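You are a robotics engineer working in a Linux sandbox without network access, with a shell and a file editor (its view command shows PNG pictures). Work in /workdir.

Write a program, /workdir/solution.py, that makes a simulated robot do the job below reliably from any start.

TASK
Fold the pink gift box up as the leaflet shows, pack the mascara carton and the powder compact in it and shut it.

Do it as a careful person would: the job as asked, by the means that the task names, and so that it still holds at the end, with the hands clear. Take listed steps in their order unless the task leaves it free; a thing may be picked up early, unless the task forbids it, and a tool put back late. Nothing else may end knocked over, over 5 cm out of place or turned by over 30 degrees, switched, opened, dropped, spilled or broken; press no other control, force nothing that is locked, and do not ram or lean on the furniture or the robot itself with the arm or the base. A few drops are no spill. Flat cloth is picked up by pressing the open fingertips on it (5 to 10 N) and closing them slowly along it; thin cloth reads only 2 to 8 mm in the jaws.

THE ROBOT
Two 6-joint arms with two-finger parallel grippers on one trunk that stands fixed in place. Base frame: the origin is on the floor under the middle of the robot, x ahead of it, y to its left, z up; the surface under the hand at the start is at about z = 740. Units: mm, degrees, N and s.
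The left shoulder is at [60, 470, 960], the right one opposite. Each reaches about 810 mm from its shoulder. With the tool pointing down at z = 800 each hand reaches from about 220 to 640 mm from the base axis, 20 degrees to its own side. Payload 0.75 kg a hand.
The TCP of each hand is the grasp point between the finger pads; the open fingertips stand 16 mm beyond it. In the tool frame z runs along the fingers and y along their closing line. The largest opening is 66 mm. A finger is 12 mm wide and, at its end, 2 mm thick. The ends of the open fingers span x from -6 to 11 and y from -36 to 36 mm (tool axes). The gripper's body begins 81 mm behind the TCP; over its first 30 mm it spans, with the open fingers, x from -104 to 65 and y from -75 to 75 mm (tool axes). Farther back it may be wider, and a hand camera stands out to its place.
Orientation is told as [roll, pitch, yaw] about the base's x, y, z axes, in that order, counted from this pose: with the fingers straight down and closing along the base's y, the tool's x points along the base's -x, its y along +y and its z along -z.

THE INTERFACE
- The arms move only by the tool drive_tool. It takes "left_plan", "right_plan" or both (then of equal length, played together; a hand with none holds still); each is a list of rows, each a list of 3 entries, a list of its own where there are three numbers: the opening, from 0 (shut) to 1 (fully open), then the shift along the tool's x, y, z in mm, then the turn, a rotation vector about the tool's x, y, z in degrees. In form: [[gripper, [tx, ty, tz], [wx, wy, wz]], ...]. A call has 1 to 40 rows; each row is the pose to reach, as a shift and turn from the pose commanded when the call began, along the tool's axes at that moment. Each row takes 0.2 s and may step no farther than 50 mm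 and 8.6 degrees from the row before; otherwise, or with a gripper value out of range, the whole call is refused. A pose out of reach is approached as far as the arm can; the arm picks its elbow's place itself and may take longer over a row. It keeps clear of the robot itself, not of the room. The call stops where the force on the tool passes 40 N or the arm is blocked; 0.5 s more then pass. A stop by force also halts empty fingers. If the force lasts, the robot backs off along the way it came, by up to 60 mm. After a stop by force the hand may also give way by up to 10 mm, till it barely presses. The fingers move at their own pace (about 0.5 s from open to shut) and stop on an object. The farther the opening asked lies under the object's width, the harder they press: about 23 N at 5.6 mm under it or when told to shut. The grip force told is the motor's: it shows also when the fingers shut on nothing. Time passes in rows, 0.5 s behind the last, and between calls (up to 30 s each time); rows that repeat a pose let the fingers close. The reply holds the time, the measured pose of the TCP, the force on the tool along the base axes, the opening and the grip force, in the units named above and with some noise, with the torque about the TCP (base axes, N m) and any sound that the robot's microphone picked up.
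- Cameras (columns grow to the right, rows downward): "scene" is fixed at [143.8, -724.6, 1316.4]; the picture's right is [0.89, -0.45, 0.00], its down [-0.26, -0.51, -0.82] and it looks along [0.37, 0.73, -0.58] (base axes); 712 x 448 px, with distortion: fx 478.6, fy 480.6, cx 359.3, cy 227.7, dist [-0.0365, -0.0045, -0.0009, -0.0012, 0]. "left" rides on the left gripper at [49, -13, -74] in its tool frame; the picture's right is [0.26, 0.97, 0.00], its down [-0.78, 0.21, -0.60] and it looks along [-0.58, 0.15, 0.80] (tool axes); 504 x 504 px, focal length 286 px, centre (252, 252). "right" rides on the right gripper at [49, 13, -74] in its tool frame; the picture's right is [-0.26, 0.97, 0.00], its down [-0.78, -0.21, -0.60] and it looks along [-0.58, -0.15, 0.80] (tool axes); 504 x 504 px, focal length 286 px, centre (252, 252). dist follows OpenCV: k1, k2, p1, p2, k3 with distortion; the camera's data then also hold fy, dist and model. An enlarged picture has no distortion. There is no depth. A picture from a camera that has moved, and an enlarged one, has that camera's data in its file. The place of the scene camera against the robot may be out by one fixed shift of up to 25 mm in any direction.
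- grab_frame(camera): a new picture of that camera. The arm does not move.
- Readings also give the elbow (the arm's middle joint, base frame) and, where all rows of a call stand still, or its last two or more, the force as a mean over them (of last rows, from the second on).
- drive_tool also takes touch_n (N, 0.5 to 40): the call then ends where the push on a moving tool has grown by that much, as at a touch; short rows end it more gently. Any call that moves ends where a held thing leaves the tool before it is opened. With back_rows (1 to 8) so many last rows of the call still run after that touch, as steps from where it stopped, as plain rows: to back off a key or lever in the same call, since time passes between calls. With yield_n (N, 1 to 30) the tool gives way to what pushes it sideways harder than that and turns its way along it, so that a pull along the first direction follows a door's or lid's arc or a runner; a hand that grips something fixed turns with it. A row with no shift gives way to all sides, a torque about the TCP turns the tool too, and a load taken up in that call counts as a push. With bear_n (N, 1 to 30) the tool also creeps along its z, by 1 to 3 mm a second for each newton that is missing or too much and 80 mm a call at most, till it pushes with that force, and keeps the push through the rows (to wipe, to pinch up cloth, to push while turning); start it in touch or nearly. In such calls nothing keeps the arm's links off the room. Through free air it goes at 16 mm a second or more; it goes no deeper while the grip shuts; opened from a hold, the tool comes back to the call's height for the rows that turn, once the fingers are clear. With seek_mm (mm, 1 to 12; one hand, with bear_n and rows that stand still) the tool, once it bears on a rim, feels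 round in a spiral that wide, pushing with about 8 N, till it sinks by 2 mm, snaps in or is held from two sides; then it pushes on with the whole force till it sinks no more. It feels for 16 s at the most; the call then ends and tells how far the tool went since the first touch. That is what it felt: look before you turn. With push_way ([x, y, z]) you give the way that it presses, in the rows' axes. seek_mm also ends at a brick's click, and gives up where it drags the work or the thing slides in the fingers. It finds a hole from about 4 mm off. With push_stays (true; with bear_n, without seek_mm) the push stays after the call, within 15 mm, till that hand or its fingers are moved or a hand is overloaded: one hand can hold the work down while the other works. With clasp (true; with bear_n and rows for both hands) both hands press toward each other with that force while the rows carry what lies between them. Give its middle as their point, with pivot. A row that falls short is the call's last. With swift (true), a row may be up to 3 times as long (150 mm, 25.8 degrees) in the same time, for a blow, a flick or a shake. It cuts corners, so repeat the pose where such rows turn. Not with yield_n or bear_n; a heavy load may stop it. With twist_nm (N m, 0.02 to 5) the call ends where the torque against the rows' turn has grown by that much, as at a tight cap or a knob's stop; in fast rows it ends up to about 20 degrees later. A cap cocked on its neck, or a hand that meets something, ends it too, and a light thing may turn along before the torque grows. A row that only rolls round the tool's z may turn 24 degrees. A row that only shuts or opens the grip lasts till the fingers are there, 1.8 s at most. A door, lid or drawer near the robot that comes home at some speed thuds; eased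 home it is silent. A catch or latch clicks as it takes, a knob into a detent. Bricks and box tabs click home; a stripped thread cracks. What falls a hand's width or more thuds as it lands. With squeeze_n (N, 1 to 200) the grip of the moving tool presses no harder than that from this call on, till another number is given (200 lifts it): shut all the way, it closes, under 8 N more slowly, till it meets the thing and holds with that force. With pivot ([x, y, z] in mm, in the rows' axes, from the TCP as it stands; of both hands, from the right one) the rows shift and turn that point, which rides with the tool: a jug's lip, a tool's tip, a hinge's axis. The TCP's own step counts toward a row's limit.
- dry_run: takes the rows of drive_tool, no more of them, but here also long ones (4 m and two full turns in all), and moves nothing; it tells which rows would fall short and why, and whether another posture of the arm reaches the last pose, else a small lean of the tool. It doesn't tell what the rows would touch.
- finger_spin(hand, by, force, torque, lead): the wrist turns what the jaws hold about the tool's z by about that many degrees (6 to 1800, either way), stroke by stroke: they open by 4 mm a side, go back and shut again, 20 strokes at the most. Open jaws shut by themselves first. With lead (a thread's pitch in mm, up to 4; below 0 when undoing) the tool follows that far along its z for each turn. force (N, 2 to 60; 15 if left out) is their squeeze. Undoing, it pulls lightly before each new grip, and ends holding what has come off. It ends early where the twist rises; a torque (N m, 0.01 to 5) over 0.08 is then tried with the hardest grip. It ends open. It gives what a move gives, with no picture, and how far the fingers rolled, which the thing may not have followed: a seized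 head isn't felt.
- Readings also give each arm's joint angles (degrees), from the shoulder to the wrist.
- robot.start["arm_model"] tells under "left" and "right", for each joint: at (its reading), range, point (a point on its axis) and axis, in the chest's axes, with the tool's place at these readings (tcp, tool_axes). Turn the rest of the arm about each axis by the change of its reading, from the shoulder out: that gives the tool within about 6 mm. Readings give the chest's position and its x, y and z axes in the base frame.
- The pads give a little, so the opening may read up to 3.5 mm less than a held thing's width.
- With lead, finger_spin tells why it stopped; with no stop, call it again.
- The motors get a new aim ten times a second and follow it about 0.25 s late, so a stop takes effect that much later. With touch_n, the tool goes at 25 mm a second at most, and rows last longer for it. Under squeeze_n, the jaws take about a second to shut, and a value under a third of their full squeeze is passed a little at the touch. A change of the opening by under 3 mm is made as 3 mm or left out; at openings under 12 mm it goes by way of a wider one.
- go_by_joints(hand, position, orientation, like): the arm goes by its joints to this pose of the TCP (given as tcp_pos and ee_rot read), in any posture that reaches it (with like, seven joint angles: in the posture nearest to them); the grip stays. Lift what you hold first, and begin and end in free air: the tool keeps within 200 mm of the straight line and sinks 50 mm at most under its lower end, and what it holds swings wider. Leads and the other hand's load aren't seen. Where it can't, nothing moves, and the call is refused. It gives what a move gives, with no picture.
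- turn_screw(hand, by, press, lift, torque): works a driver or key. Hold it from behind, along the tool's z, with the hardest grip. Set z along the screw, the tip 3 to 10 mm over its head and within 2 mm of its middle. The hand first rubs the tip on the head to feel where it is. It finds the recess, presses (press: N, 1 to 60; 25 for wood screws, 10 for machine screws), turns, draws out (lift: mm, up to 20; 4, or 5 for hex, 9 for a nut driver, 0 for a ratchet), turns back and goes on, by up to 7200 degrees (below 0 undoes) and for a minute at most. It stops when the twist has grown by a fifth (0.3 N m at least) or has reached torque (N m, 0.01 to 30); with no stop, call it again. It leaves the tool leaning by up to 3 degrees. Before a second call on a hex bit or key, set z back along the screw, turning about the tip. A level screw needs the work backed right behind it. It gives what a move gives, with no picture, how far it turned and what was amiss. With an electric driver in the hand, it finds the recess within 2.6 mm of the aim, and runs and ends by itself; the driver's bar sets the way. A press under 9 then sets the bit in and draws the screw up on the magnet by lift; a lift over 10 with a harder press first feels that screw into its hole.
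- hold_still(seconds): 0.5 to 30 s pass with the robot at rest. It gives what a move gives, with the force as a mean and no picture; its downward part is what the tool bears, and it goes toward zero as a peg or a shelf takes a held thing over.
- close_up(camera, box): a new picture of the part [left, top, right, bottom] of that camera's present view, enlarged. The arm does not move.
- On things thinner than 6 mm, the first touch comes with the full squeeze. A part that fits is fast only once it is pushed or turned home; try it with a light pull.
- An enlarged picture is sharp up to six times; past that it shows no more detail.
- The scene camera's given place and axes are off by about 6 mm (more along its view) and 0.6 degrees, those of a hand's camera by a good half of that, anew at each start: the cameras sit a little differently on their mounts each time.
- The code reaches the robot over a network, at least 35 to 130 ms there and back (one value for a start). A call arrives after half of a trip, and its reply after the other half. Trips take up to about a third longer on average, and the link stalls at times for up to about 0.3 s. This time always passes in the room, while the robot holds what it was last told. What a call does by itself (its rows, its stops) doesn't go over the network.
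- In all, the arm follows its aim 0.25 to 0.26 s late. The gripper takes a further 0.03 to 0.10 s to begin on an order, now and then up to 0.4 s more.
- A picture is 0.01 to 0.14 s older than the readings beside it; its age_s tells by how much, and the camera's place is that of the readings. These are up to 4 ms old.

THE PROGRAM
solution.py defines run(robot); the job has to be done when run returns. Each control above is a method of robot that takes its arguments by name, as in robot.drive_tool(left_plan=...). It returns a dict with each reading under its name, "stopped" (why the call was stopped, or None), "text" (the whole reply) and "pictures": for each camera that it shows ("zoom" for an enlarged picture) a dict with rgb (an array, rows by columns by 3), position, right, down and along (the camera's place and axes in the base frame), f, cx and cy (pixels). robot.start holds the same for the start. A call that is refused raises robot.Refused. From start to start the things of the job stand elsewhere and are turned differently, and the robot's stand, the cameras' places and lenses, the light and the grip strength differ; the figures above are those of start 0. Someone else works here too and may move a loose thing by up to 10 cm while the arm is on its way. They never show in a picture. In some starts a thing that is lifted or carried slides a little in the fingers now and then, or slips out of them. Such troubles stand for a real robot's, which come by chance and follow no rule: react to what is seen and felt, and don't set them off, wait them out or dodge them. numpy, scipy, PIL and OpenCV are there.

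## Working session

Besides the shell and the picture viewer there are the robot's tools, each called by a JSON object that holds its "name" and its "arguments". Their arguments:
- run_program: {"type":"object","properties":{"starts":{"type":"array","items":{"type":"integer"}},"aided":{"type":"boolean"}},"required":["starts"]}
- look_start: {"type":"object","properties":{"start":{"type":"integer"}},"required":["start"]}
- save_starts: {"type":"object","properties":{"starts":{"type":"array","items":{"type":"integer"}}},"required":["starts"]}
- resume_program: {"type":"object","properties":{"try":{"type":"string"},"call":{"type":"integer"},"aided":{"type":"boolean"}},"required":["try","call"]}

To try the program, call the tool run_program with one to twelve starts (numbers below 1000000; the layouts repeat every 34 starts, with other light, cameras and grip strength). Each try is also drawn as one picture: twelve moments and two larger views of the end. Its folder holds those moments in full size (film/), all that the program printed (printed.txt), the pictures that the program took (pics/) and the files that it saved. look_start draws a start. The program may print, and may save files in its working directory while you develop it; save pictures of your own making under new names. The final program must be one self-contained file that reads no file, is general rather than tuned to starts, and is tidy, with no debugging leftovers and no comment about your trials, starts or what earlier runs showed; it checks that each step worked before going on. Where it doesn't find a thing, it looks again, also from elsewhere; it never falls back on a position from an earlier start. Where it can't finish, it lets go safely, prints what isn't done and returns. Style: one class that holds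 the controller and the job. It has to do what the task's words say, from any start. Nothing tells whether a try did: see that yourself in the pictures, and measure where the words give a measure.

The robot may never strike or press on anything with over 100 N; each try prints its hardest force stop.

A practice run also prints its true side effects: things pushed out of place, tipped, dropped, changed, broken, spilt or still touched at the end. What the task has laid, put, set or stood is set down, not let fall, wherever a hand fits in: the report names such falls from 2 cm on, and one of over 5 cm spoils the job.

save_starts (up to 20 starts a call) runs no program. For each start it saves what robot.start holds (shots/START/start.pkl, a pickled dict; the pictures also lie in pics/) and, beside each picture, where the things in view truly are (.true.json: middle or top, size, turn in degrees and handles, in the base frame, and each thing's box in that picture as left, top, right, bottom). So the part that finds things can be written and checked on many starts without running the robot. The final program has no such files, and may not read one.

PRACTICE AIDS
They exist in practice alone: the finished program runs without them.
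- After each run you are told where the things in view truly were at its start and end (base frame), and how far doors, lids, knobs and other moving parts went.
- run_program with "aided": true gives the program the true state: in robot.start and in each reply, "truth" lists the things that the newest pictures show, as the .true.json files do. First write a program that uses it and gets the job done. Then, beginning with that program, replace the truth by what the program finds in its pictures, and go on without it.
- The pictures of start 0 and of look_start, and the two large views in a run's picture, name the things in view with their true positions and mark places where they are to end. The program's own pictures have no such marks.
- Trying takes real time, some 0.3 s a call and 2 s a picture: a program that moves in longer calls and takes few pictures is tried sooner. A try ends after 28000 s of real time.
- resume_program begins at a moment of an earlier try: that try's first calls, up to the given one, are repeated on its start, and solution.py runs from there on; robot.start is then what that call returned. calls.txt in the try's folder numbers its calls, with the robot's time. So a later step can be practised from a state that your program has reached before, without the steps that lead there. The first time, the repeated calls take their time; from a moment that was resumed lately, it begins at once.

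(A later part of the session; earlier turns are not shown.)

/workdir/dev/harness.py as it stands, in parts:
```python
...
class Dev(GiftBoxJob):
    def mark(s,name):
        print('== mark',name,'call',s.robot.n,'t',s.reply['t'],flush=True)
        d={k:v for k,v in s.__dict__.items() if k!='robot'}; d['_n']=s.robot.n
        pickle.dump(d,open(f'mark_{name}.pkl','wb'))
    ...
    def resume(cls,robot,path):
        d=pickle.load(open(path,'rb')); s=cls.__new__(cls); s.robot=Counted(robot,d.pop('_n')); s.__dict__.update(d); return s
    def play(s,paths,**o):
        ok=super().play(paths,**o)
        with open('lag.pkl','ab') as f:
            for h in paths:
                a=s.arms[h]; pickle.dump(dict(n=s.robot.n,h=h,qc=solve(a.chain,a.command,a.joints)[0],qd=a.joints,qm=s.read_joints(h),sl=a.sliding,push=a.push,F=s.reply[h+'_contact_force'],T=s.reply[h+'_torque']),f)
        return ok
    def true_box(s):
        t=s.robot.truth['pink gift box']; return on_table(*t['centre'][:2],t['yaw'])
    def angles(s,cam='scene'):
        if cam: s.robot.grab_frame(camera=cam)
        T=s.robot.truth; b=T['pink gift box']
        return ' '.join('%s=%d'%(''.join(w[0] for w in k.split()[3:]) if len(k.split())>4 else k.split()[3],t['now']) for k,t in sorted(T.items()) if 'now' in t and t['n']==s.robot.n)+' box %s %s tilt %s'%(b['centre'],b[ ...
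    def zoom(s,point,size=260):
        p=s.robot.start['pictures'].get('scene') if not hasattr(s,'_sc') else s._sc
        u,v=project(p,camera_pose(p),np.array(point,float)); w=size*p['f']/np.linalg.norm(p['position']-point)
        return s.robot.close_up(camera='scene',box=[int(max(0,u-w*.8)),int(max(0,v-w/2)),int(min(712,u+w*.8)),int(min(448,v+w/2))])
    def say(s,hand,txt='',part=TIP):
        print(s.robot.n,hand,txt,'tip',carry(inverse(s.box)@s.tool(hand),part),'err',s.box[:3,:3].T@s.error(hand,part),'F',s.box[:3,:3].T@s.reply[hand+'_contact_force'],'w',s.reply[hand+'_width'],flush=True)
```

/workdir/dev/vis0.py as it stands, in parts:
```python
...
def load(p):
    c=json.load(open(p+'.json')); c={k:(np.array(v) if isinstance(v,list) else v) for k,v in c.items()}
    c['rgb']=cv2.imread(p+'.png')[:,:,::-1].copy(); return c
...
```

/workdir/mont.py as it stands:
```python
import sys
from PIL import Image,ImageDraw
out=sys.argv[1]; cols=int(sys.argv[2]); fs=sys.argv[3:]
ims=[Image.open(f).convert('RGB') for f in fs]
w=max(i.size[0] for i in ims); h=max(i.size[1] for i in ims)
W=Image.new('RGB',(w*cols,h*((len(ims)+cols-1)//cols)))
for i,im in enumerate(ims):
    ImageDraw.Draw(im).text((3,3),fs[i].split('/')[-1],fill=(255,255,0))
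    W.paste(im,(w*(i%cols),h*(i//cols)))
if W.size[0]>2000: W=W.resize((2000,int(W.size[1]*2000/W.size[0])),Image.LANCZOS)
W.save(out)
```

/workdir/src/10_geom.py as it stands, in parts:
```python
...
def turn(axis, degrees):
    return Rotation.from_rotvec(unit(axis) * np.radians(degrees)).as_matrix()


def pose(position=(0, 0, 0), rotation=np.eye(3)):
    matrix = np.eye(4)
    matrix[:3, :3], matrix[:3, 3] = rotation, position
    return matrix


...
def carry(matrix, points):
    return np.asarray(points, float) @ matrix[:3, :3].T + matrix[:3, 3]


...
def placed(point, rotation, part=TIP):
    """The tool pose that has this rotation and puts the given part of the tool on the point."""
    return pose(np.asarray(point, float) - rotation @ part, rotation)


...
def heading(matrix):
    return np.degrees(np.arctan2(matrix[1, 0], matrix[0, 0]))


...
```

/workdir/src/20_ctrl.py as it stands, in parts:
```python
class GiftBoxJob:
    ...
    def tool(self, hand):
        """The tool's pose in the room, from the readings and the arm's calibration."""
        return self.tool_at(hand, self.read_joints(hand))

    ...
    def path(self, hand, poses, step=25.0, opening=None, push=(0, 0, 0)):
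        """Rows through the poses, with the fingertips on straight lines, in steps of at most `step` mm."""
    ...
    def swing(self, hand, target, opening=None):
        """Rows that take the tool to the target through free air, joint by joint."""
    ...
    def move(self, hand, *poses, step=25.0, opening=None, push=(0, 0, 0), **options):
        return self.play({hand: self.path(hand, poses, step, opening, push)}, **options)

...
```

{"name": "resume_program", "arguments": {"try": "007_start31", "call": 25, "aided": true}}

```text
start 31: the program ran to its end; ended at 89 s after 39 calls; force stops 0; side effects: giftbox front is still touched; picture: runs/011_start31/film.png
truly, at the start (base frame, mm): pink gift box middle [386.0, -6.0, 741.0], turned -179.0 degrees; mascara carton middle [551.0, 197.0, 749.0], turned 11.0 degrees; pink gift box inside top [386.0, -8.0, 743.0], turned -179.0 degrees; powder compact middle [409.0, 224.0, 749.0], turned 161.0 degrees; pink gift box inner wall middle [383.0, 149.0, 741.0], turned to -0.0 degrees (shut 90.0, open 0.0); pink gift box wall top middle [383.0, 119.0, 741.0], turned to -0.0 degrees (shut 90.0, open 0.0); pink gift box front wall middle [384.0, 88.0, 741.0], turned to -0.0 degrees (shut 90.0, open 0.0); pink gift box back wall middle [388.0, -100.0, 741.0], turned to -0.0 degrees (shut 90.0, open 0.0); pink gift box right side middle [277.0, -8.0, 741.0], turned to -0.0 degrees (shut 90.0, open 0.0); pink gift box right back ear middle [279.0, -101.0, 741.0], turned to 0.0 degrees (shut 90.0, open 0.0); pink gift box right front ear middle [275.0, 84.0, 741.0], turned to -0.0 degrees (shut 90.0, open 0.0); pink gift box left front ear middle [493.0, 89.0, 741.0], turned to -0.0 degrees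 (shut 90.0, open 0.0); pink gift box lid middle [390.0, -189.0, 741.0], turned to -0.0 degrees (shut 90.0, open 0.0); pink gift box left side middle [495.0, -4.0, 741.0], turned to -0.0 degrees (shut 90.0, open 0.0); pink gift box left back ear middle [497.0, -96.0, 741.0], turned to 0.0 degrees (shut 90.0, open 0.0); pink gift box right lid wing middle [292.0, -194.0, 741.0], turned to 0.0 degrees (shut 90.0, open 0.0)
truly, at the end (base frame, mm): pink gift box middle [416.0, -6.0, 742.0], turned -177.0 degrees; mascara carton middle [551.0, 197.0, 749.0], turned 11.0 degrees; pink gift box inside top [416.0, -8.0, 743.0], turned -177.0 degrees; powder compact middle [409.0, 224.0, 749.0], turned 161.0 degrees; pink gift box front wall middle [412.0, 88.0, 741.0], turned to 0.0 degrees (shut 90.0, open 0.0); pink gift box wall top middle [410.0, 119.0, 741.0], turned to 0.0 degrees (shut 90.0, open 0.0); pink gift box inner wall middle [409.0, 149.0, 742.0], turned to 0.0 degrees (shut 90.0, open 0.0); pink gift box right side middle [307.0, -11.0, 742.0], turned to 0.0 degrees (shut 90.0, open 0.0); pink gift box left front ear middle [521.0, 91.0, 742.0], turned to 0.8 degrees (shut 90.0, open 0.0); pink gift box right front ear middle [303.0, 81.0, 742.0], turned to 0.9 degrees (shut 90.0, open 0.0); pink gift box right back ear middle [311.0, -104.0, 742.0], turned to -0.1 degrees (shut 90.0, open 0.0); pink gift box left side middle [525.0, -1.0, 742.0], turned to 0.0 degrees (shut 90.0, open 0.0); pink gift box back wall middle [420.0, -100.0, 742.0], turned to -0.1 degrees (shut 90.0, open 0.0); pink gift box right lid wing middle [327.0, -197.0, 742.0], turned to 0.0 degrees (shut 90.0, open 0.0); pink gift box left back ear middle [529.0, -94.0, 742.0],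 turned to -0.1 degrees (shut 90.0, open 0.0); pink gift box lid middle [424.0, -189.0, 742.0], turned to 0.1 degrees (shut 90.0, open 0.0)
truly, parts that move: pink gift box inner wall turns from 90 (shut) to 0 (open) degrees: -0 at the start, -0 to -0 on the way, 0 at the end; pink gift box wall top turns from 90 (shut) to 0 (open) degrees: -0 at the start, -0 to -0 on the way, 0 at the end; pink gift box front wall turns from 90 (shut) to 0 (open) degrees: -0 at the start, -0 to 3.6 on the way, 0 at the end; pink gift box back wall turns from 90 (shut) to 0 (open) degrees: -0 at the start, -0.8 to 0.3 on the way, -0.1 at the end; pink gift box right side turns from 90 (shut) to 0 (open) degrees: -0 at the start, -0 to 7.8 on the way, 0 at the end; pink gift box right back ear turns from 90 (shut) to 0 (open) degrees: 0 at the start, -0.1 to 0 on the way, -0.1 at the end; pink gift box right front ear turns from 90 (shut) to 0 (open) degrees: -0 at the start, -0 to 3.2 on the way, 0.9 at the end; pink gift box left front ear turns from 90 (shut) to 0 (open) degrees: -0 at the start, -0 to 3.4 on the way, 0.8 at the end
rr [1.2 1.2 0.2] F [ 8.4 -4.3 10. ] w 65.9
31 left push tip [-28.8 -73.2   4.5] err [ 1.2  1.1 -0. ] F [-4.   4.7 12.1] w 65.9
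bw=0 fw=0 iw=0 lbe=0 lfe=0 ls=0 lf=0 rbe=0 rfe=0 rlw=0 rs=0 wt=0 box [410.0, -7.0, 742.0] -180.0 tilt 0 [29.   0.3 -0.3]
34 right 10 tip [144.4  30.3  10.8] err [0.4 0.3 0.8] F [-0.8 -1.7  3.1] w 65.9
35 right 4 tip [144.5  30.4   4.7] err [0.5 0.4 0.7] F [-1.5 -1.8  3.3] w 65.9
36 right 0 tip [144.5  30.6  -0.1] err [ 0.5  0.6 -0.1] F [-0.7 -0.6  2.7] w 65.9
37 right edge tip [141.6  30.1  -0. ] err [ 5.2  0.1 -0. ] F [8.3 9.2 3.3] w 65.9
38 right edge tip [139.3  30.4   0.2] err [2.9 0.4 0.2] F [ 5.  -1.1 -4.3] w 65.9
bw=0 fw=0 iw=0 lbe=0 lfe=0 ls=0 lid=0 rbe=0 rfe=0 rlw=0 rs=0 wt=0 box [412.0, -6.0, 742.0] -179.0 tilt 0
== mark edge call 40 t 61.6
41 right 10 tip [138.8  30.9   5.8] err [ 3.1  0.9 -2.6] F [ 6.5  0.2 -5.7] w 65.9
bw=0 fw=0 iw=0 lbe=0 lfe=0 ls=0 lid=0 rbe=0 rfe=0 rlw=0 rs=5 wt=0 box [412.0, -6.0, 742.0] -179.0 tilt 1
43 right 20 tip [137.6  31.6  11.9] err [ 4.4  1.6 -5.1] F [ 6.1  2.1 -5.7] w 65.9
bw=0 fw=2 iw=0 lbe=0 lfe=2 ls=0 lid=0 rbe=0 rfe=1 rlw=0 rs=7 wt=0 box [413.0, -6.0, 744.0] -179.0 tilt 3
46 right 40 tip [131.8  33.   25.1] err [ 8.2  3.  -7.1] F [ 1.8  0.9 -5.9] w 65.9
bw=0 fw=0 iw=0 lbe=0 lfe=0 ls=0 lid=0 rbe=0 rfe=1 rlw=0 rs=0 wt=0 box [416.0, -7.0, 742.0] -178.0 tilt 0
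48 right 60 tip [108.8  30.1  44.4] err [-0.2  0.1  1.3] F [4.4 8.2 0.1] w 65.9
bw=0 fw=0 iw=0 lbe=0 lfe=0 ls=0 lid=0 rbe=0 rfe=0 rlw=0 rs=0 wt=0 box [416.0, -7.0, 742.0] -178.0 tilt 0
51 right 80 tip [91.7 30.5 49. ] err [0.7 0.5 0.6] F [6.3 8.7 1. ] w 65.9
bw=0 fw=0 iw=0 lbe=0 lfe=0 ls=0 lid=0 rbe=0 rfe=0 rlw=0 rs=0 wt=0 box [416.0, -7.0, 742.0] -178.0 tilt 0
53 right 90 tip [82.2 30.4 48.9] err [0.7 0.4 0.4] F [6.2 9.  0.5] w 65.9
bw=0 fw=0 iw=0 lbe=0 lfe=0 ls=0 lid=0 rbe=0 rfe=0 rlw=0 rs=0 wt=0 box [416.0, -7.0, 742.0] -178.0 tilt 0
55 right 110 tip [63.4 30.4 43.8] err [ 0.7  0.4 -0. ] F [ 7.6 10.3  0.5] w 65.9
bw=0 fw=0 iw=0 lbe=0 lfe=0 ls=0 lid=0 rbe=0 rfe=0 rlw=0 rs=0 wt=0 box [416.0, -7.0, 742.0] -178.0 tilt 0
57 right 130 tip [54.9 24.9 35.8] err [ 8.7 -5.1  2.8] F [14.5 13.3  4.3] w 65.9
bw=0 fw=0 iw=0 lbe=0 lfe=0 ls=0 lid=0 rbe=0 rfe=0 rlw=0 rs=0 wt=0 box [416.0, -6.0, 742.0] -177.0 tilt 0
bw=0 fw=0 iw=0 lbe=0 lfe=0 ls=0 lid=0 rbe=0 rfe=0 rlw=0 rs=0 wt=0 box [416.0, -6.0, 742.0] -177.0 tilt 0
bw=0 fw=0 iw=0 lbe=0 lfe=0 ls=0 lid=0 rbe=0 rfe=0 rlw=0 rs=0 wt=0 box [416.0, -6.0, 742.0] -177.0 tilt 0
== mark a call 64 t 78.2
```

```bash
cd /workdir; cat > solution.py <<'E'
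import sys; sys.path.insert(0,'/workdir/dev')
from harness import *
def run(robot):
    j=Dev.resume(robot,'/workdir/runs/007_start31/mark_cal.pkl')
    for h in HANDS: j.arms[h].strain=np.zeros(6)
    B=j.box; Rb=B[:3,:3]; t0=j.true_box() if j.robot.truth else None
    off=pose((384.2-386,-3.2+6,0))
    # left holds
    R=turn(X,-38)@turn(Z,90)@DOWN
    print('camera side',R@X)
    p=carry(B,(5,-45,5.5))
    j.play({'left':j.swing('left',placed(p+40*Z,R),opening=30)})
    j.move('left',placed(p+8*Z,R),step=10); j.move('left',placed(p,R),step=3)
    j.move('left',placed(p,R),push=-10*Z); j.say('left','push')
    T0=j.tool('left')
    j.move('left',placed(p+20*X,R),push=-10*Z+2*X,step=4); j.say('left','drag')
    j.move('left',placed(p+20*X,R),push=-14*Z); j.say('left','push')
    print(j.angles(), j.tool('left')[:3,3]-T0[:3,3])
    j.box=B=off@j.true_box(); Rb=B[:3,:3]
    # right lifts the right side
    part=TIP+(0,33,0)
    R=turn(Rb[:,1],8)@turn(X,15)@turn(Z,heading(B)+180)@turn(Z,90)@DOWN
    print('camera side',R@X)
    at=lambda u,z: placed(carry(B,(u,35,z)),R,part)
    j.play({'right':j.swing('right',at(144,40))})
    for z in (10,4,1):
        j.move('right',at(144,z),step=4); j.say('right',str(z),part)
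    j.move('right',at(136.4,1),step=2); j.say('right','edge',part)
    j.move('right',at(136.4,1),step=2,push=-4*Rb[:,0]); j.say('right','edge',part)
    print(j.angles()); j.zoom(B[:3,3]); j.mark('edge')
    for a in (10,20,30,40,60,80,90,110,130):
        d=np.array([np.cos(np.radians(a)),0,np.sin(np.radians(a))])
        e=np.array([81.5,0,1.5])+55*d
        j.move('right',at(e[0],e[2]-2-a/15),step=3,push=-4*Rb@d*(a<50)); j.say('right',str(a),part)
        print(j.angles())
        if a in (20,60,130): j.zoom(B[:3,3])
    j.move('right',at(100,70),at(140,70),step=10)
    print(j.angles()); j.zoom(B[:3,3])
    j.robot.hold_still(seconds=10); print(j.angles())
    j.mark('a')
E
```

```text
(no output)
```

{"name": "resume_program", "arguments": {"try": "007_start31", "call": 25, "aided": true}}

```text
start 31: the program ran to its end; ended at 89 s after 41 calls; force stops 0; side effects: giftbox is still touched; picture: runs/012_start31/film.png
truly, at the start (base frame, mm): pink gift box middle [386.0, -6.0, 741.0], turned -179.0 degrees; mascara carton middle [551.0, 197.0, 749.0], turned 11.0 degrees; pink gift box inside top [386.0, -8.0, 743.0], turned -179.0 degrees; powder compact middle [409.0, 224.0, 749.0], turned 161.0 degrees; pink gift box inner wall middle [383.0, 149.0, 741.0], turned to -0.0 degrees (shut 90.0, open 0.0); pink gift box wall top middle [383.0, 119.0, 741.0], turned to -0.0 degrees (shut 90.0, open 0.0); pink gift box front wall middle [384.0, 88.0, 741.0], turned to -0.0 degrees (shut 90.0, open 0.0); pink gift box back wall middle [388.0, -100.0, 741.0], turned to -0.0 degrees (shut 90.0, open 0.0); pink gift box right side middle [277.0, -8.0, 741.0], turned to -0.0 degrees (shut 90.0, open 0.0); pink gift box right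 back ear middle [279.0, -101.0, 741.0], turned to 0.0 degrees (shut 90.0, open 0.0); pink gift box right front ear middle [275.0, 84.0, 741.0], turned to -0.0 degrees (shut 90.0, open 0.0); pink gift box left front ear middle [493.0, 89.0, 741.0], turned to -0.0 degrees (shut 90.0, open 0.0); pink gift box lid middle [390.0, -189.0, 741.0], turned to -0.0 degrees (shut 90.0, open 0.0); pink gift box left side middle [495.0, -4.0, 741.0], turned to -0.0 degrees (shut 90.0, open 0.0); pink gift box left back ear middle [497.0, -96.0, 741.0], turned to 0.0 degrees (shut 90.0, open 0.0); pink gift box right lid wing middle [292.0, -194.0, 741.0], turned to 0.0 degrees (shut 90.0, open 0.0)
truly, at the end (base frame, mm): pink gift box middle [397.0, -8.0, 741.0], turned -179.0 degrees; mascara carton middle [551.0, 197.0, 749.0], turned 11.0 degrees; pink gift box inside top [397.0, -10.0, 743.0], turned -179.0 degrees; powder compact middle [409.0, 224.0, 749.0], turned 161.0 degrees; pink gift box front wall middle [396.0, 86.0, 742.0], turned to 0.0 degrees (shut 90.0, open 0.0); pink gift box wall top middle [395.0, 117.0, 742.0], turned to -0.0 degrees (shut 90.0, open 0.0); pink gift box right side middle [288.0, -9.0, 742.0], turned to 1.1 degrees (shut 90.0, open 0.0); pink gift box inner wall middle [395.0, 148.0, 742.0], turned to -0.0 degrees (shut 90.0, open 0.0); pink gift box right back ear middle [289.0, -102.0, 742.0], turned to 0.0 degrees (shut 90.0, open 0.0); pink gift box right front ear middle [287.0, 83.0, 742.0], turned to 0.0 degrees (shut 90.0, open 0.0); pink gift box left front ear middle [505.0, 86.0, 742.0], turned to 0.0 degrees (shut 90.0, open 0.0); pink gift box left side middle [506.0, -6.0, 742.0], turned to 0.0 degrees (shut 90.0, open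 0.0); pink gift box back wall middle [398.0, -102.0, 741.0], turned to -0.0 degrees (shut 90.0, open 0.0); pink gift box right lid wing middle [302.0, -195.0, 742.0], turned to 0.0 degrees (shut 90.0, open 0.0); pink gift box left back ear middle [507.0, -99.0, 742.0], turned to 0.0 degrees (shut 90.0, open 0.0); pink gift box lid middle [400.0, -191.0, 741.0], turned to -0.0 degrees (shut 90.0, open 0.0)
truly, parts that move: pink gift box inner wall turns from 90 (shut) to 0 (open) degrees: -0 at the start, -0 to -0 on the way, -0 at the end; pink gift box wall top turns from 90 (shut) to 0 (open) degrees: -0 at the start, -0 to -0 on the way, -0 at the end; pink gift box front wall turns from 90 (shut) to 0 (open) degrees: -0 at the start, -0 to -0 on the way, 0 at the end; pink gift box back wall turns from 90 (shut) to 0 (open) degrees: -0 at the start, -0 to -0 on the way, -0 at the end; pink gift box right side turns from 90 (shut) to 0 (open) degrees: -0 at the start, -0 to 3.3 on the way, 1.1 at the end; pink gift box right back ear turns from 90 (shut) to 0 (open) degrees: 0 at the start, 0 to 0 on the way, 0 at the end; pink gift box right front ear turns from 90 (shut) to 0 (open) degrees: -0 at the start, -0 to -0 on the way, 0 at the end; pink gift box left front ear turns from 90 (shut) to 0 (open) degrees: -0 at the start, -0 to -0 on the way, 0 at the end
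9.0 tilt 0 [13.4 -1.7  0. ]
camera side [ 0.1 -1.  -0.3]
34 right 10 tip [145.3  35.6  10.2] err [1.3 0.6 0.2] F [-0.8 -1.2  3.3] w 65.9
35 right 4 tip [145.4  36.    3.5] err [ 1.4  1.  -0.5] F [-0.9 -1.   2.2] w 65.9
36 right 1 tip [145.9  36.9   0.4] err [ 1.9  1.9 -0.6] F [0.6 2.1 2.9] w 65.9
37 right edge tip [137.3  36.6   0.9] err [ 0.9  1.6 -0.1] F [3.5 5.6 2.9] w 65.9
38 right edge tip [135.   35.9   1.7] err [-1.4  0.9  0.7] F [ 4.1  0.4 -2.4] w 65.9
bw=0 fw=0 iw=0 lbe=0 lfe=0 ls=0 lid=0 rbe=0 rfe=0 rlw=0 rs=0 wt=0 box [397.0, -8.0, 741.0] -179.0 tilt 0
== mark edge call 40 t 61.2
41 right 10 tip [135.   36.9   5.9] err [-0.7  1.9 -2.4] F [ 3.8 -0.3 -5.4] w 65.9
bw=0 fw=0 iw=0 lbe=0 lfe=0 ls=0 lid=0 rbe=0 rfe=0 rlw=0 rs=3 wt=0 box [397.0, -8.0, 741.0] -179.0 tilt 0
43 right 20 tip [128.4  37.3  15.9] err [-4.8  2.3 -1. ] F [ 1.3  0.8 -4.6] w 65.9
bw=0 fw=0 iw=0 lbe=0 lfe=0 ls=0 lid=0 rbe=0 rfe=0 rlw=0 rs=1 wt=0 box [397.0, -8.0, 741.0] -179.0 tilt 0
46 right 30 tip [125.9  37.3  24.3] err [-3.2  2.3 -0.7] F [ 0.8  1.2 -4.8] w 65.9
bw=0 fw=0 iw=0 lbe=0 lfe=0 ls=0 lid=0 rbe=0 rfe=0 rlw=0 rs=1 wt=0 box [397.0, -8.0, 741.0] -179.0 tilt 0
48 right 40 tip [120.8  38.3  29.9] err [-2.8  3.3 -2.3] F [-0.1  1.1 -4.3] w 65.9
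bw=0 fw=0 iw=0 lbe=0 lfe=0 ls=0 lid=0 rbe=0 rfe=0 rlw=0 rs=1 wt=0 box [397.0, -8.0, 741.0] -179.0 tilt 0
50 right 60 tip [109.9  35.6  42.8] err [ 0.9  0.6 -0.3] F [ 1.7  1.  -4.1] w 65.9
bw=0 fw=0 iw=0 lbe=0 lfe=0 ls=0 lid=0 rbe=0 rfe=0 rlw=0 rs=1 wt=0 box [397.0, -8.0, 741.0] -179.0 tilt 0
53 right 80 tip [91.4 35.8 47.6] err [ 0.4  0.8 -0.8] F [5.3 6.5 0.7] w 65.9
bw=0 fw=0 iw=0 lbe=0 lfe=0 ls=0 lid=0 rbe=0 rfe=0 rlw=0 rs=1 wt=0 box [397.0, -8.0, 741.0] -179.0 tilt 0
55 right 90 tip [82.1 36.  48.7] err [0.6 1.  0.2] F [5.3 5.8 1.2] w 65.9
bw=0 fw=0 iw=0 lbe=0 lfe=0 ls=0 lid=0 rbe=0 rfe=0 rlw=0 rs=1 wt=0 box [397.0, -8.0, 741.0] -179.0 tilt 0
57 right 110 tip [63.8 36.  43.6] err [ 1.1  1.  -0.3] F [5.5 6.7 0.7] w 65.9
bw=0 fw=0 iw=0 lbe=0 lfe=0 ls=0 lid=0 rbe=0 rfe=0 rlw=0 rs=1 wt=0 box [397.0, -8.0, 741.0] -179.0 tilt 0
59 right 130 tip [45.8 35.6 32.7] err [-0.3  0.6 -0.3] F [5.9 6.7 0.1] w 65.9
bw=0 fw=0 iw=0 lbe=0 lfe=0 ls=0 lid=0 rbe=0 rfe=0 rlw=0 rs=1 wt=0 box [397.0, -8.0, 741.0] -179.0 tilt 0
bw=0 fw=0 iw=0 lbe=0 lfe=0 ls=0 lid=0 rbe=0 rfe=0 rlw=0 rs=1 wt=0 box [397.0, -8.0, 741.0] -179.0 tilt 0
bw=0 fw=0 iw=0 lbe=0 lfe=0 ls=0 lid=0 rbe=0 rfe=0 rlw=0 rs=1 wt=0 box [397.0, -8.0, 741.0] -179.0 tilt 0
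== mark a call 66 t 78.8
```

```bash
cd /workdir; sed -i "s/'%s=%d'%/'%s=%.1f'%/; s/if 'now' in t and t\['n'\]==s.robot.n)/if 'now' in t and t['n']==s.robot.n and abs(t['now'])>0.45)/" dev/harness.py
cat > solution.py <<'E'
import sys; sys.path.insert(0,'/workdir/dev')
from harness import *
def run(robot):
    j=Dev.resume(robot,'/workdir/runs/007_start31/mark_cal.pkl')
    for h in HANDS: j.arms[h].strain=np.zeros(6)
    B=j.box; Rb=B[:3,:3]; t0=j.true_box() if j.robot.truth else None
    off=pose((384.2-386,-3.2+6,0))
    # left holds
    R=turn(X,-38)@turn(Z,90)@DOWN
    p=carry(B,(5,-45,5.5))
    j.play({'left':j.swing('left',placed(p+40*Z,R),opening=30)})
    j.move('left',placed(p+8*Z,R),step=10); j.move('left',placed(p,R),step=3)
    j.move('left',placed(p,R),push=-10*Z); j.say('left','push')
    T0=j.tool('left')
    j.move('left',placed(p+35*X,R),push=-10*Z+8*X,step=4); j.say('left','drag')
    j.move('left',placed(p+35*X,R),push=-20*Z); j.say('left','push')
    print(j.angles(), j.tool('left')[:3,3]-T0[:3,3]); j.mark('held')
    j.box=B=off@j.true_box(); Rb=B[:3,:3]
    # right lifts the right side
    part=TIP+(0,33,0)
    R=turn(Rb[:,1],15)@turn(Z,heading(B)+180)@turn(Z,90)@DOWN
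    at=lambda u,z: placed(carry(B,(u,45,z)),R,part)
    j.play({'right':j.swing('right',at(144,40))})
    for z in (10,4,0):
        j.move('right',at(144,z),step=4); j.say('right',str(z),part)
    j.move('right',at(136.4,0),step=2,push=-3*Z); j.say('right','edge',part)
    j.move('right',at(136.4,0),step=2,push=-10*Rb[:,0]-3*Z); j.say('right','edge',part)
    print(j.angles()); j.zoom(B[:3,3]); j.mark('edge')
    for a in (0,3,6,10,15,20,30,40,60,80,90,110,130):
        d=np.array([np.cos(np.radians(a)),0,np.sin(np.radians(a))])
        e=np.array([81.5,0,1.5])+55*d
        j.move('right',at(e[0],e[2]-1.5-a/15),step=3,push=-10*Rb@d*(a<50)); j.say('right',str(a),part)
        print(j.angles())
        if a in (20,60,130): j.zoom(B[:3,3])
    j.move('right',at(100,70),at(140,70),step=10)
    print(j.angles()); j.zoom(B[:3,3])
    j.robot.hold_still(seconds=10); print(j.angles())
    j.mark('a')
E
```

```text
(no output)
```

{"name": "resume_program", "arguments": {"try": "007_start31", "call": 25, "aided": true}}

```text
start 31: the program ran to its end; ended at 93 s after 49 calls; force stops 0; side effects: giftbox is still touched; picture: runs/013_start31/film.png
truly, at the start (base frame, mm): pink gift box middle [386.0, -6.0, 741.0], turned -179.0 degrees; mascara carton middle [551.0, 197.0, 749.0], turned 11.0 degrees; pink gift box inside top [386.0, -8.0, 743.0], turned -179.0 degrees; powder compact middle [409.0, 224.0, 749.0], turned 161.0 degrees; pink gift box inner wall middle [383.0, 149.0, 741.0], turned to -0.0 degrees (shut 90.0, open 0.0); pink gift box wall top middle [383.0, 119.0, 741.0], turned to -0.0 degrees (shut 90.0, open 0.0); pink gift box front wall middle [384.0, 88.0, 741.0], turned to -0.0 degrees (shut 90.0, open 0.0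); pink gift box back wall middle [388.0, -100.0, 741.0], turned to -0.0 degrees (shut 90.0, open 0.0); pink gift box right side middle [277.0, -8.0, 741.0], turned to -0.0 degrees (shut 90.0, open 0.0); pink gift box right back ear middle [279.0, -101.0, 741.0], turned to 0.0 degrees (shut 90.0, open 0.0); pink gift box right front ear middle [275.0, 84.0, 741.0], turned to -0.0 degrees (shut 90.0, open 0.0); pink gift box left front ear middle [493.0, 89.0, 741.0], turned to -0.0 degrees (shut 90.0, open 0.0); pink gift box lid middle [390.0, -189.0, 741.0], turned to -0.0 degrees (shut 90.0, open 0.0); pink gift box left side middle [495.0, -4.0, 741.0], turned to -0.0 degrees (shut 90.0, open 0.0); pink gift box left back ear middle [497.0, -96.0, 741.0], turned to 0.0 degrees (shut 90.0, open 0.0); pink gift box right lid wing middle [292.0, -194.0, 741.0], turned to 0.0 degrees (shut 90.0, open 0.0)
truly, at the end (base frame, mm): pink gift box middle [420.0, -3.0, 741.0], turned -179.0 degrees; mascara carton middle [551.0, 197.0, 749.0], turned 11.0 degrees; pink gift box inside top [420.0, -5.0, 743.0], turned -179.0 degrees; powder compact middle [409.0, 224.0, 749.0], turned 161.0 degrees; pink gift box front wall middle [418.0, 91.0, 742.0], turned to 0.0 degrees (shut 90.0, open 0.0); pink gift box wall top middle [417.0, 122.0, 742.0], turned to -0.0 degrees (shut 90.0, open 0.0); pink gift box right side middle [328.0, -5.0, 767.0], turned to 67.3 degrees (shut 90.0, open 0.0); pink gift box right back ear middle [330.0, -98.0, 767.0], turned to -0.1 degrees (shut 90.0, open 0.0); pink gift box inner wall middle [416.0, 152.0, 742.0], turned to -0.0 degrees (shut 90.0, open 0.0); pink gift box right front ear middle [326.0, 87.0, 767.0], turned to -0.1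 degrees (shut 90.0, open 0.0); pink gift box left front ear middle [527.0, 92.0, 742.0], turned to 0.0 degrees (shut 90.0, open 0.0); pink gift box left side middle [529.0, -1.0, 742.0], turned to 0.0 degrees (shut 90.0, open 0.0); pink gift box back wall middle [422.0, -97.0, 741.0], turned to 0.0 degrees (shut 90.0, open 0.0); pink gift box right lid wing middle [327.0, -192.0, 742.0], turned to 0.0 degrees (shut 90.0, open 0.0); pink gift box left back ear middle [531.0, -93.0, 742.0], turned to 0.0 degrees (shut 90.0, open 0.0); pink gift box lid middle [424.0, -186.0, 741.0], turned to -0.0 degrees (shut 90.0, open 0.0)
truly, parts that move: pink gift box inner wall turns from 90 (shut) to 0 (open) degrees: -0 at the start, -0 to -0 on the way, -0 at the end; pink gift box wall top turns from 90 (shut) to 0 (open) degrees: -0 at the start, -0 to -0 on the way, -0 at the end; pink gift box front wall turns from 90 (shut) to 0 (open) degrees: -0 at the start, -0 to -0 on the way, 0 at the end; pink gift box back wall turns from 90 (shut) to 0 (open) degrees: -0 at the start, -0 to -0 on the way, 0 at the end; pink gift box right side turns from 90 (shut) to 0 (open) degrees: -0 at the start, -0 to 133.7 on the way, 67.3 at the end; pink gift box right back ear turns from 90 (shut) to 0 (open) degrees: 0 at the start, -0.1 to 0 on the way, -0.1 at the end; pink gift box right front ear turns from 90 (shut) to 0 (open) degrees: -0 at the start, -0.1 to -0 on the way, -0.1 at the end; pink gift box left front ear turns from 90 (shut) to 0 (open) degrees: -0 at the start, -0 to -0 on the way, 0 at the end
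[-35.1 -46.6   6. ] err [-5.1 -2.4  0.5] F [ 8.4 -2.5 11.1] w 30.0
31 left push tip [-35.  -46.6   5.6] err [-5.1 -2.3  0.1] F [-9.2  5.4 19.1] w 30.0
 box [419.0, -4.0, 741.0] -179.0 tilt 0 [39.2  4.1 -0.5]
== mark held call 32 t 52.0
34 right 10 tip [145.3  47.1   9.8] err [ 1.3  2.1 -0.2] F [0.5 1.6 2.2] w 65.9
35 right 4 tip [144.8  46.5   3.5] err [ 0.8  1.5 -0.5] F [-0.6  0.6  3.2] w 65.9
36 right 0 tip [144.9  46.8  -0.6] err [ 0.9  1.8 -0.6] F [0.3 1.7 2.8] w 65.9
37 right edge tip [138.4  47.6  -2.5] err [ 2.   2.6 -2.5] F [4.6 7.8 2.1] w 65.9
38 right edge tip [135.   48.1  -1.5] err [-1.4  3.1 -1.5] F [10.2  5.1 -3.2] w 65.9
rs=0.5 box [419.0, -3.0, 741.0] -179.0 tilt 0
== mark edge call 40 t 62.0
41 right 0 tip [134.4  48.4  -1. ] err [-2.1  3.4 -1. ] F [10.7  1.2 -3.6] w 65.9
rs=0.8 box [420.0, -3.0, 741.0] -179.0 tilt 0
43 right 3 tip [134.7  48.5   0.5] err [-1.7  3.5 -2.1] F [ 7.9  0.3 -5.4] w 65.9
rs=2.6 box [420.0, -3.0, 741.0] -179.0 tilt 0
45 right 6 tip [134.5  48.6   2.4] err [-1.7  3.6 -2.9] F [ 7.7 -0.2 -5.7] w 65.9
rs=4.7 box [420.0, -3.0, 741.0] -179.0 tilt 0
47 right 10 tip [134.2  48.5   6.5] err [-1.5  3.5 -2.3] F [ 7.5  0.4 -6.4] w 65.9
rs=8.9 box [420.0, -3.0, 741.0] -179.0 tilt 0
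49 right 15 tip [133.6  48.4   8.6] err [-1.   3.4 -4.6] F [ 8.4  2.3 -6.4] w 65.9
rs=11.2 box [420.0, -3.0, 741.0] -179.0 tilt 0
51 right 20 tip [133.2  48.8  11.6] err [-0.   3.8 -5.9] F [ 7.5 -0.6 -6.8] w 65.9
rs=14.4 box [420.0, -3.0, 741.0] -179.0 tilt 0
54 right 30 tip [130.5  49.4  18.8] err [ 1.3  4.4 -6.7] F [ 7.9  0.2 -5.1] w 65.9
rs=22.3 box [420.0, -3.0, 741.0] -179.0 tilt 0
56 right 40 tip [128.1  49.4  24. ] err [ 4.4  4.4 -8.7] F [ 8.7  0.9 -4.7] w 65.9
rs=28.4 box [420.0, -3.0, 741.0] -179.0 tilt 0
58 right 60 tip [115.   45.4  41.5] err [ 6.   0.4 -2.1] F [ 4.9  3.1 -4.1] w 65.9
rs=50.7 box [420.0, -3.0, 741.0] -179.0 tilt 0
61 right 80 tip [95.1 43.4 48.4] err [ 4.  -1.6 -0.5] F [7.7 8.1 1.3] w 65.9
rs=73.9 box [420.0, -3.0, 741.0] -179.0 tilt 0
63 right 90 tip [86.2 43.2 49.4] err [ 4.7 -1.8  0.4] F [7.7 8.5 2.5] w 65.9
rs=83.9 box [420.0, -3.0, 741.0] -179.0 tilt 0
65 right 110 tip [66.3 42.7 45.7] err [ 3.6 -2.3  1.4] F [8.4 7.9 3.7] w 65.9
rs=108.3 box [420.0, -3.0, 741.0] -179.0 tilt 0
67 right 130 tip [49.3 41.9 35.4] err [ 3.2 -3.1  2. ] F [7.9 6.9 4.2] w 65.9
rs=133.5 box [420.0, -3.0, 741.0] -179.0 tilt 0
rs=67.3 box [420.0, -3.0, 741.0] -179.0 tilt 0
rs=67.3 box [420.0, -3.0, 741.0] -179.0 tilt 0
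== mark a call 74 t 82.5
```

```bash
cd /workdir; cat > solution.py <<'E'
import sys; sys.path.insert(0,'/workdir/dev')
from harness import *
def run(robot):
    j=Dev.resume(robot,'/workdir/runs/013_start31/mark_a.pkl')
    off=pose((384.2-386,-3.2+6,0)); j.angles()
    j.box=B=off@j.true_box(); Rb=B[:3,:3]
    a=j.arms['left']; P=a.aim
    j.move('left',pose(8*Z)@P,step=5); P=pose(20*X)@P; j.move('left',pose(8*Z)@P,step=5,opening=10); j.move('left',P,step=3); j.move('left',P,push=-15*Z)
    part=TIP+(0,33,0)
    R=turn(Rb[:,1],15)@turn(X,15)@turn(Z,heading(B)+180)@turn(Z,90)@DOWN
    def at(a,r=48,o=2.5):
        c,s=np.cos(np.radians(a)),np.sin(np.radians(a))
        return placed(carry(B,(81.5+r*c+o*s,45,1.5+r*s-o*c)),R,part)
    j.move('right',at(55))
    for top,wait in ((100,0),(133,0),(133,20),(150,0),(165,0),(178,0),(178,10)):
        arc=[at(a) for a in np.linspace(55,top,10)]
        j.move('right',*arc,step=8); j.say('right',str(top),part); print(j.angles())
        if wait: j.robot.hold_still(seconds=wait)
        if top==178: j.zoom(B[:3,3])
        j.move('right',*arc[::-1],step=8); print('   rest',j.angles())
    j.zoom(B[:3,3])
    j.robot.hold_still(seconds=30); print(j.angles())
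    j.mark('b')
E
```

```text
(no output)
```

{"name": "resume_program", "arguments": {"try": "013_start31", "call": 74, "aided": true}}

```text
start 31: the program ran to its end; ended at 211 s after 41 calls; force stops 0; side effects: giftbox is still touched; picture: runs/014_start31/film.png
truly, at the start (base frame, mm): pink gift box middle [386.0, -6.0, 741.0], turned -179.0 degrees; mascara carton middle [551.0, 197.0, 749.0], turned 11.0 degrees; pink gift box inside top [386.0, -8.0, 743.0], turned -179.0 degrees; powder compact middle [409.0, 224.0, 749.0], turned 161.0 degrees; pink gift box inner wall middle [383.0, 149.0, 741.0], turned to -0.0 degrees (shut 90.0, open 0.0); pink gift box wall top middle [383.0, 119.0, 741.0], turned to -0.0 degrees (shut 90.0, open 0.0); pink gift box front wall middle [384.0, 88.0, 741.0], turned to -0.0 degrees (shut 90.0, open 0.0); pink gift box back wall middle [388.0, -100.0, 741.0], turned to -0.0 degrees (shut 90.0, open 0.0); pink gift box right side middle [277.0, -8.0, 741.0], turned to -0.0 degrees (shut 90.0, open 0.0); pink gift box right back ear middle [279.0, -101.0, 741.0], turned to 0.0 degrees (shut 90.0, open 0.0); pink gift box right front ear middle [275.0, 84.0, 741.0], turned to -0.0 degrees (shut 90.0, open 0.0); pink gift box left front ear middle [493.0, 89.0, 741.0], turned to -0.0 degrees (shut 90.0, open 0.0); pink gift box lid middle [390.0, -189.0, 741.0], turned to -0.0 degrees (shut 90.0, open 0.0); pink gift box left side middle [495.0, -4.0, 741.0], turned to -0.0 degrees (shut 90.0, open 0.0); pink gift box left back ear middle [497.0, -96.0, 741.0], turned to 0.0 degrees (shut 90.0, open 0.0); pink gift box right lid wing middle [292.0, -194.0, 741.0], turned to 0.0 degrees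 (shut 90.0, open 0.0)
truly, at the end (base frame, mm): pink gift box middle [421.0, 1.0, 741.0], turned -177.0 degrees; mascara carton middle [551.0, 197.0, 749.0], turned 11.0 degrees; pink gift box inside top [421.0, -1.0, 743.0], turned -177.0 degrees; powder compact middle [409.0, 224.0, 749.0], turned 161.0 degrees; pink gift box front wall middle [416.0, 95.0, 742.0], turned to 0.0 degrees (shut 90.0, open 0.0); pink gift box right back ear middle [328.0, -90.0, 771.0], turned to -39.4 degrees (shut 90.0, open 0.0); pink gift box right side middle [342.0, -3.0, 769.0], turned to 95.6 degrees (shut 90.0, open 0.0); pink gift box wall top middle [414.0, 126.0, 742.0], turned to -0.0 degrees (shut 90.0, open 0.0); pink gift box left front ear middle [525.0, 99.0, 742.0], turned to 0.0 degrees (shut 90.0, open 0.0); pink gift box left side middle [530.0, 6.0, 742.0], turned to 0.0 degrees (shut 90.0, open 0.0); pink gift box inner wall middle [413.0, 156.0, 742.0], turned to -0.0 degrees (shut 90.0, open 0.0); pink gift box back wall middle [426.0, -93.0, 742.0], turned to 0.0 degrees (shut 90.0, open 0.0); pink gift box right front ear middle [318.0, 80.0, 771.0], turned to -43.4 degrees (shut 90.0, open 0.0); pink gift box right lid wing middle [333.0, -190.0, 742.0], turned to 0.0 degrees (shut 90.0, open 0.0); pink gift box left back ear middle [534.0, -86.0, 742.0], turned to 0.0 degrees (shut 90.0, open 0.0); pink gift box lid middle [430.0, -182.0, 742.0], turned to -0.0 degrees (shut 90.0, open 0.0)
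truly, parts that move: pink gift box inner wall turns from 90 (shut) to 0 (open) degrees: -0 at the start, -0 to -0 on the way, -0 at the end; pink gift box wall top turns from 90 (shut) to 0 (open) degrees: -0 at the start, -0 to -0 on the way, -0 at the end; pink gift box front wall turns from 90 (shut) to 0 (open) degrees: -0 at the start, -0 to -0 on the way, 0 at the end; pink gift box back wall turns from 90 (shut) to 0 (open) degrees: -0 at the start, -0 to -0 on the way, 0 at the end; pink gift box right side turns from 90 (shut) to 0 (open) degrees: -0 at the start, -0 to 160.6 on the way, 95.6 at the end; pink gift box right back ear turns from 90 (shut) to 0 (open) degrees: 0 at the start, -70.3 to 0 on the way, -39.4 at the end; pink gift box right front ear turns from 90 (shut) to 0 (open) degrees: -0 at the start, -76.3 to -0 on the way, -43.4 at the end; pink gift box left front ear turns from 90 (shut) to 0 (open) degrees: -0 at the start, -0 to -0 on the way, 0 at the end
81 right 100 tip [78.9 44.6 48. ] err [ 3.3 -0.4 -1.2] F [6.6 6.9 0.7] w 65.9
rs=97.5 box [418.0, -2.0, 741.0] -178.0 tilt 0
   rest rs=67.3 box [418.0, -2.0, 741.0] -178.0 tilt 0
85 right 133 tip [53.4 44.2 38.6] err [ 2.8 -0.8  0.3] F [7.5 6.7 2.4] w 65.9
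rs=131.2 box [418.0, -2.0, 741.0] -178.0 tilt 0
   rest rs=70.1 box [418.0, -2.0, 741.0] -178.0 tilt 0
89 right 133 tip [53.5 44.4 38. ] err [ 2.9 -0.6 -0.3] F [7.3 8.6 2.2] w 65.9
rs=132.0 box [418.0, -2.0, 741.0] -178.0 tilt 0
   rest rs=77.7 box [418.0, -2.0, 741.0] -178.0 tilt 0
94 right 150 tip [46.6 43.5 31.5] err [ 5.4 -1.5  3.9] F [13.7 13.  10.7] w 65.9
rbe=-14.1 rfe=-14.2 rs=142.5 box [418.0, -2.0, 741.0] -178.0 tilt 0
   rest rbe=-5.0 rfe=-5.0 rs=80.7 box [418.0, -2.0, 741.0] -178.0 tilt 0
98 right 165 tip [41.3 42.6 27.3] err [ 5.5 -2.4 11. ] F [17.5 15.9 19.4] w 65.9
rbe=-32.4 rfe=-32.5 rs=149.2 box [419.0, -1.0, 741.0] -178.0 tilt 0
   rest rbe=-23.0 rfe=-23.0 rs=84.8 box [419.0, -1.0, 741.0] -178.0 tilt 0
102 right 178 tip [36.8 42.8 18.7] err [ 3.1 -2.2 13. ] F [18.4 18.4 21.9] w 65.9
rbe=-70.3 rfe=-75.8 rs=160.6 box [420.0, 0.0, 741.0] -177.0 tilt 0
   rest rbe=-34.5 rfe=-36.8 rs=89.5 box [420.0, 0.0, 741.0] -177.0 tilt 0
107 right 178 tip [36.9 43.1 18.8] err [ 3.2 -1.9 13.2] F [15.9 16.4 21.8] w 65.9
rbe=-70.0 rfe=-75.7 rs=160.4 box [420.0, 0.0, 741.0] -177.0 tilt 0
   rest rbe=-39.4 rfe=-43.5 rs=95.6 box [421.0, 1.0, 741.0] -177.0 tilt 0
rbe=-39.4 rfe=-43.4 rs=95.6 box [421.0, 1.0, 741.0] -177.0 tilt 0
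== mark b call 115 t 180.7
```

```bash
cd /workdir; python3 - <<'E'
import json,glob,numpy as np
for s in range(34):
    T={}
    for f in glob.glob(f'shots/{s}/pics/*.true.json'):
        for t in json.load(open(f))['things']: T[t['name']]=t
    b=T.get('pink gift box'); m=T.get('mascara carton'); c=T.get('powder compact')
    g=lambda t:'%4d %4d %4d'%(t['centre'][0],t['centre'][1],t['yaw']) if t else '   -    -    -'
    def rel(t):
        if not t or not b: return '   -    -'
        a=np.radians(b['yaw']); d=np.array(t['centre'][:2])-b['centre'][:2]
        return '%4d %4d'%(d[0]*np.cos(a)+d[1]*np.sin(a),-d[0]*np.sin(a)+d[1]*np.cos(a))
    p=T.get('charm pin'); 
    oth=[(k,v['centre'][:2]) for k,v in T.items() if 'centre' in v and 'gift' not in k and 'bead' not in k and 'charm' not in k and k not in('mascara carton','powder compact')]
    print(s,'box',g(b),'| m',g(m),'|',rel(m),'| c',g(c),'|',rel(c),'| pin',p and p['centre'][:2],[(k[:10],v) for k,v in oth if v[1]<0][:2])
E
```

```text
0 box  338  -35  171 | m  433  224 -116 |  -53 -270 | c  297  215 -151 |   79 -240 | pin [426.0, 560.0] []
1 box  437 -137 -173 | m  475  168 -108 |  -74 -298 | c  532   76 -156 | -120 -199 | pin None []
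2 box  418  -45 -149 | m  593  157 -128 | -254  -83 | c  377  197   96 |  -89 -228 | pin None []
3 box  337  -25  164 | m  485  187  153 |  -83 -244 | c  296  222  142 |  107 -226 | pin None []
4 box  424 -117  167 | m  584  150   55 |  -95 -296 | c  369  135    3 |  110 -233 | pin None []
5 box  418  -73 -169 | m  437  267  -82 |  -83 -330 | c  390  158  119 |  -16 -232 | pin None []
6 box  394  -92  171 | m  564  151  103 | -129 -266 | c  374  149  151 |   57 -234 | pin None []
7 box  349 -140  173 | m  576  140  120 | -191 -305 | c  418   94 -113 |  -39 -240 | pin None []
8 box  445  -58  158 | m  600  162  -52 |  -61 -262 | c  361  198  -68 |  173 -205 | pin [526.0, 510.0] []
9 box  426  -69  177 | m  526  228   96 |  -84 -301 | c  295  199 -154 |  144 -260 | pin None []
10 box  364  -10 -154 | m  563  194  -50 | -268  -96 | c  306  202 -104 |  -40 -215 | pin [476.0, 560.0] []
11 box  367    7 -168 | m  564  183  -96 | -229 -131 | c  363  240 -178 |  -44 -228 | pin [426.0, 560.0] []
12 box  432 -116  -14 | m  589  249 -123 |   64  392 | c  307  116  120 | -177  194 | pin None []
13 box  480 -159 -173 | m  567   86  170 | -116 -232 | c  446  130   54 |   -1 -290 | pin None []
14 box  423  -15  178 | m  563  203   37 | -132 -222 | c  384  243   50 |   47 -256 | pin None []
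15 box  502 -239  146 | m  347  141  -86 |  340 -228 | c  404   56 -100 |  246 -189 | pin None []
16 box  461 -134 -155 | m  528  122 -138 | -168 -203 | c  361   73 -166 |    3 -229 | pin None []
17 box  466   -2  167 | m  549  267   41 |  -20 -280 | c  374  318 -116 |  161 -291 | pin None []
18 box  371  -96  179 | m  414  243  176 |  -37 -339 | c  286  201   56 |   90 -295 | pin None []
19 box  479  -33  175 | m  589  215    2 |  -87 -256 | c  502  199   49 |   -2 -233 | pin None []
20 box  414  -19  152 | m  403  320  153 |  168 -294 | c  276  198  -86 |  223 -126 | pin None []
21 box  343 -153 -177 | m  471   90   92 | -140 -235 | c  277  156 -163 |   49 -312 | pin None []
22 box  246   44 -173 | m  479  247   98 | -256 -173 | c  334  294  -16 | -117 -237 | pin None []
23 box  453 -105  124 | m  627  163   -5 |  124 -294 | c  348  150 -143 |  270  -55 | pin None []
24 box  395  -94   30 | m  531  164 -143 |  246  155 | c  299  237   11 |   82  334 | pin None []
25 box  323   20  147 | m  550  216  120 |  -83 -288 | c  382  286  -56 |   95 -255 | pin None []
26 box  402 -263  160 | m  445   82  180 |   77 -338 | c  297    9   60 |  191 -219 | pin None []
27 box  381  -92  -35 | m  478  227  -70 | -103  316 | c  272  120 -124 | -210  111 | pin None []
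28 box  405  -86  169 | m  319  142    2 |  127 -207 | c  472  151   -1 |  -20 -245 | pin None []
29 box  466  -90  174 | m  497  180    2 |   -2 -271 | c  340  170  172 |  152 -245 | pin None []
30 box  411 -106  178 | m  547  136 -130 | -127 -246 | c  361  131  136 |   58 -235 | pin None []
31 box  386   -6 -179 | m  551  197   11 | -168 -200 | c  409  224  161 |  -27 -229 | pin None []
32 box  454  -60  159 | m  533  233  -11 |   31 -301 | c  307  240 -125 |  244 -227 | pin None []
33 box  352  -84  152 | m  374  196  -12 |  112 -257 | c  284  206  156 |  196 -224 | pin None []
```

```bash
cd /workdir; python3 mont.py pics/m.png 2 runs/014_start31/pics/*zoom.png; ls runs/014_start31/pics/ | head -50; ls pics/ov*.png
```

```text
091_scene.json
091_scene.png
092_scene.json
092_scene.png
100_scene.json
100_scene.png
102_scene.json
102_scene.png
104_scene.json
104_scene.png
106_scene.json
106_scene.png
108_scene.json
108_scene.png
112_scene.json
112_scene.png
114_scene.json
114_scene.png
116_scene.json
116_scene.png
118_scene.json
118_scene.png
120_scene.json
120_scene.png
122_scene.json
122_scene.png
123_zoom.json
123_zoom.png
125_scene.json
125_scene.png
127_scene.json
127_scene.png
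130_zoom.json
130_zoom.png
132_scene.json
132_scene.png
133_zoom.json
133_zoom.png
136_scene.json
136_scene.png
pics/ov0.png
pics/ov18.png
pics/ov27.png
pics/ov9.png
```

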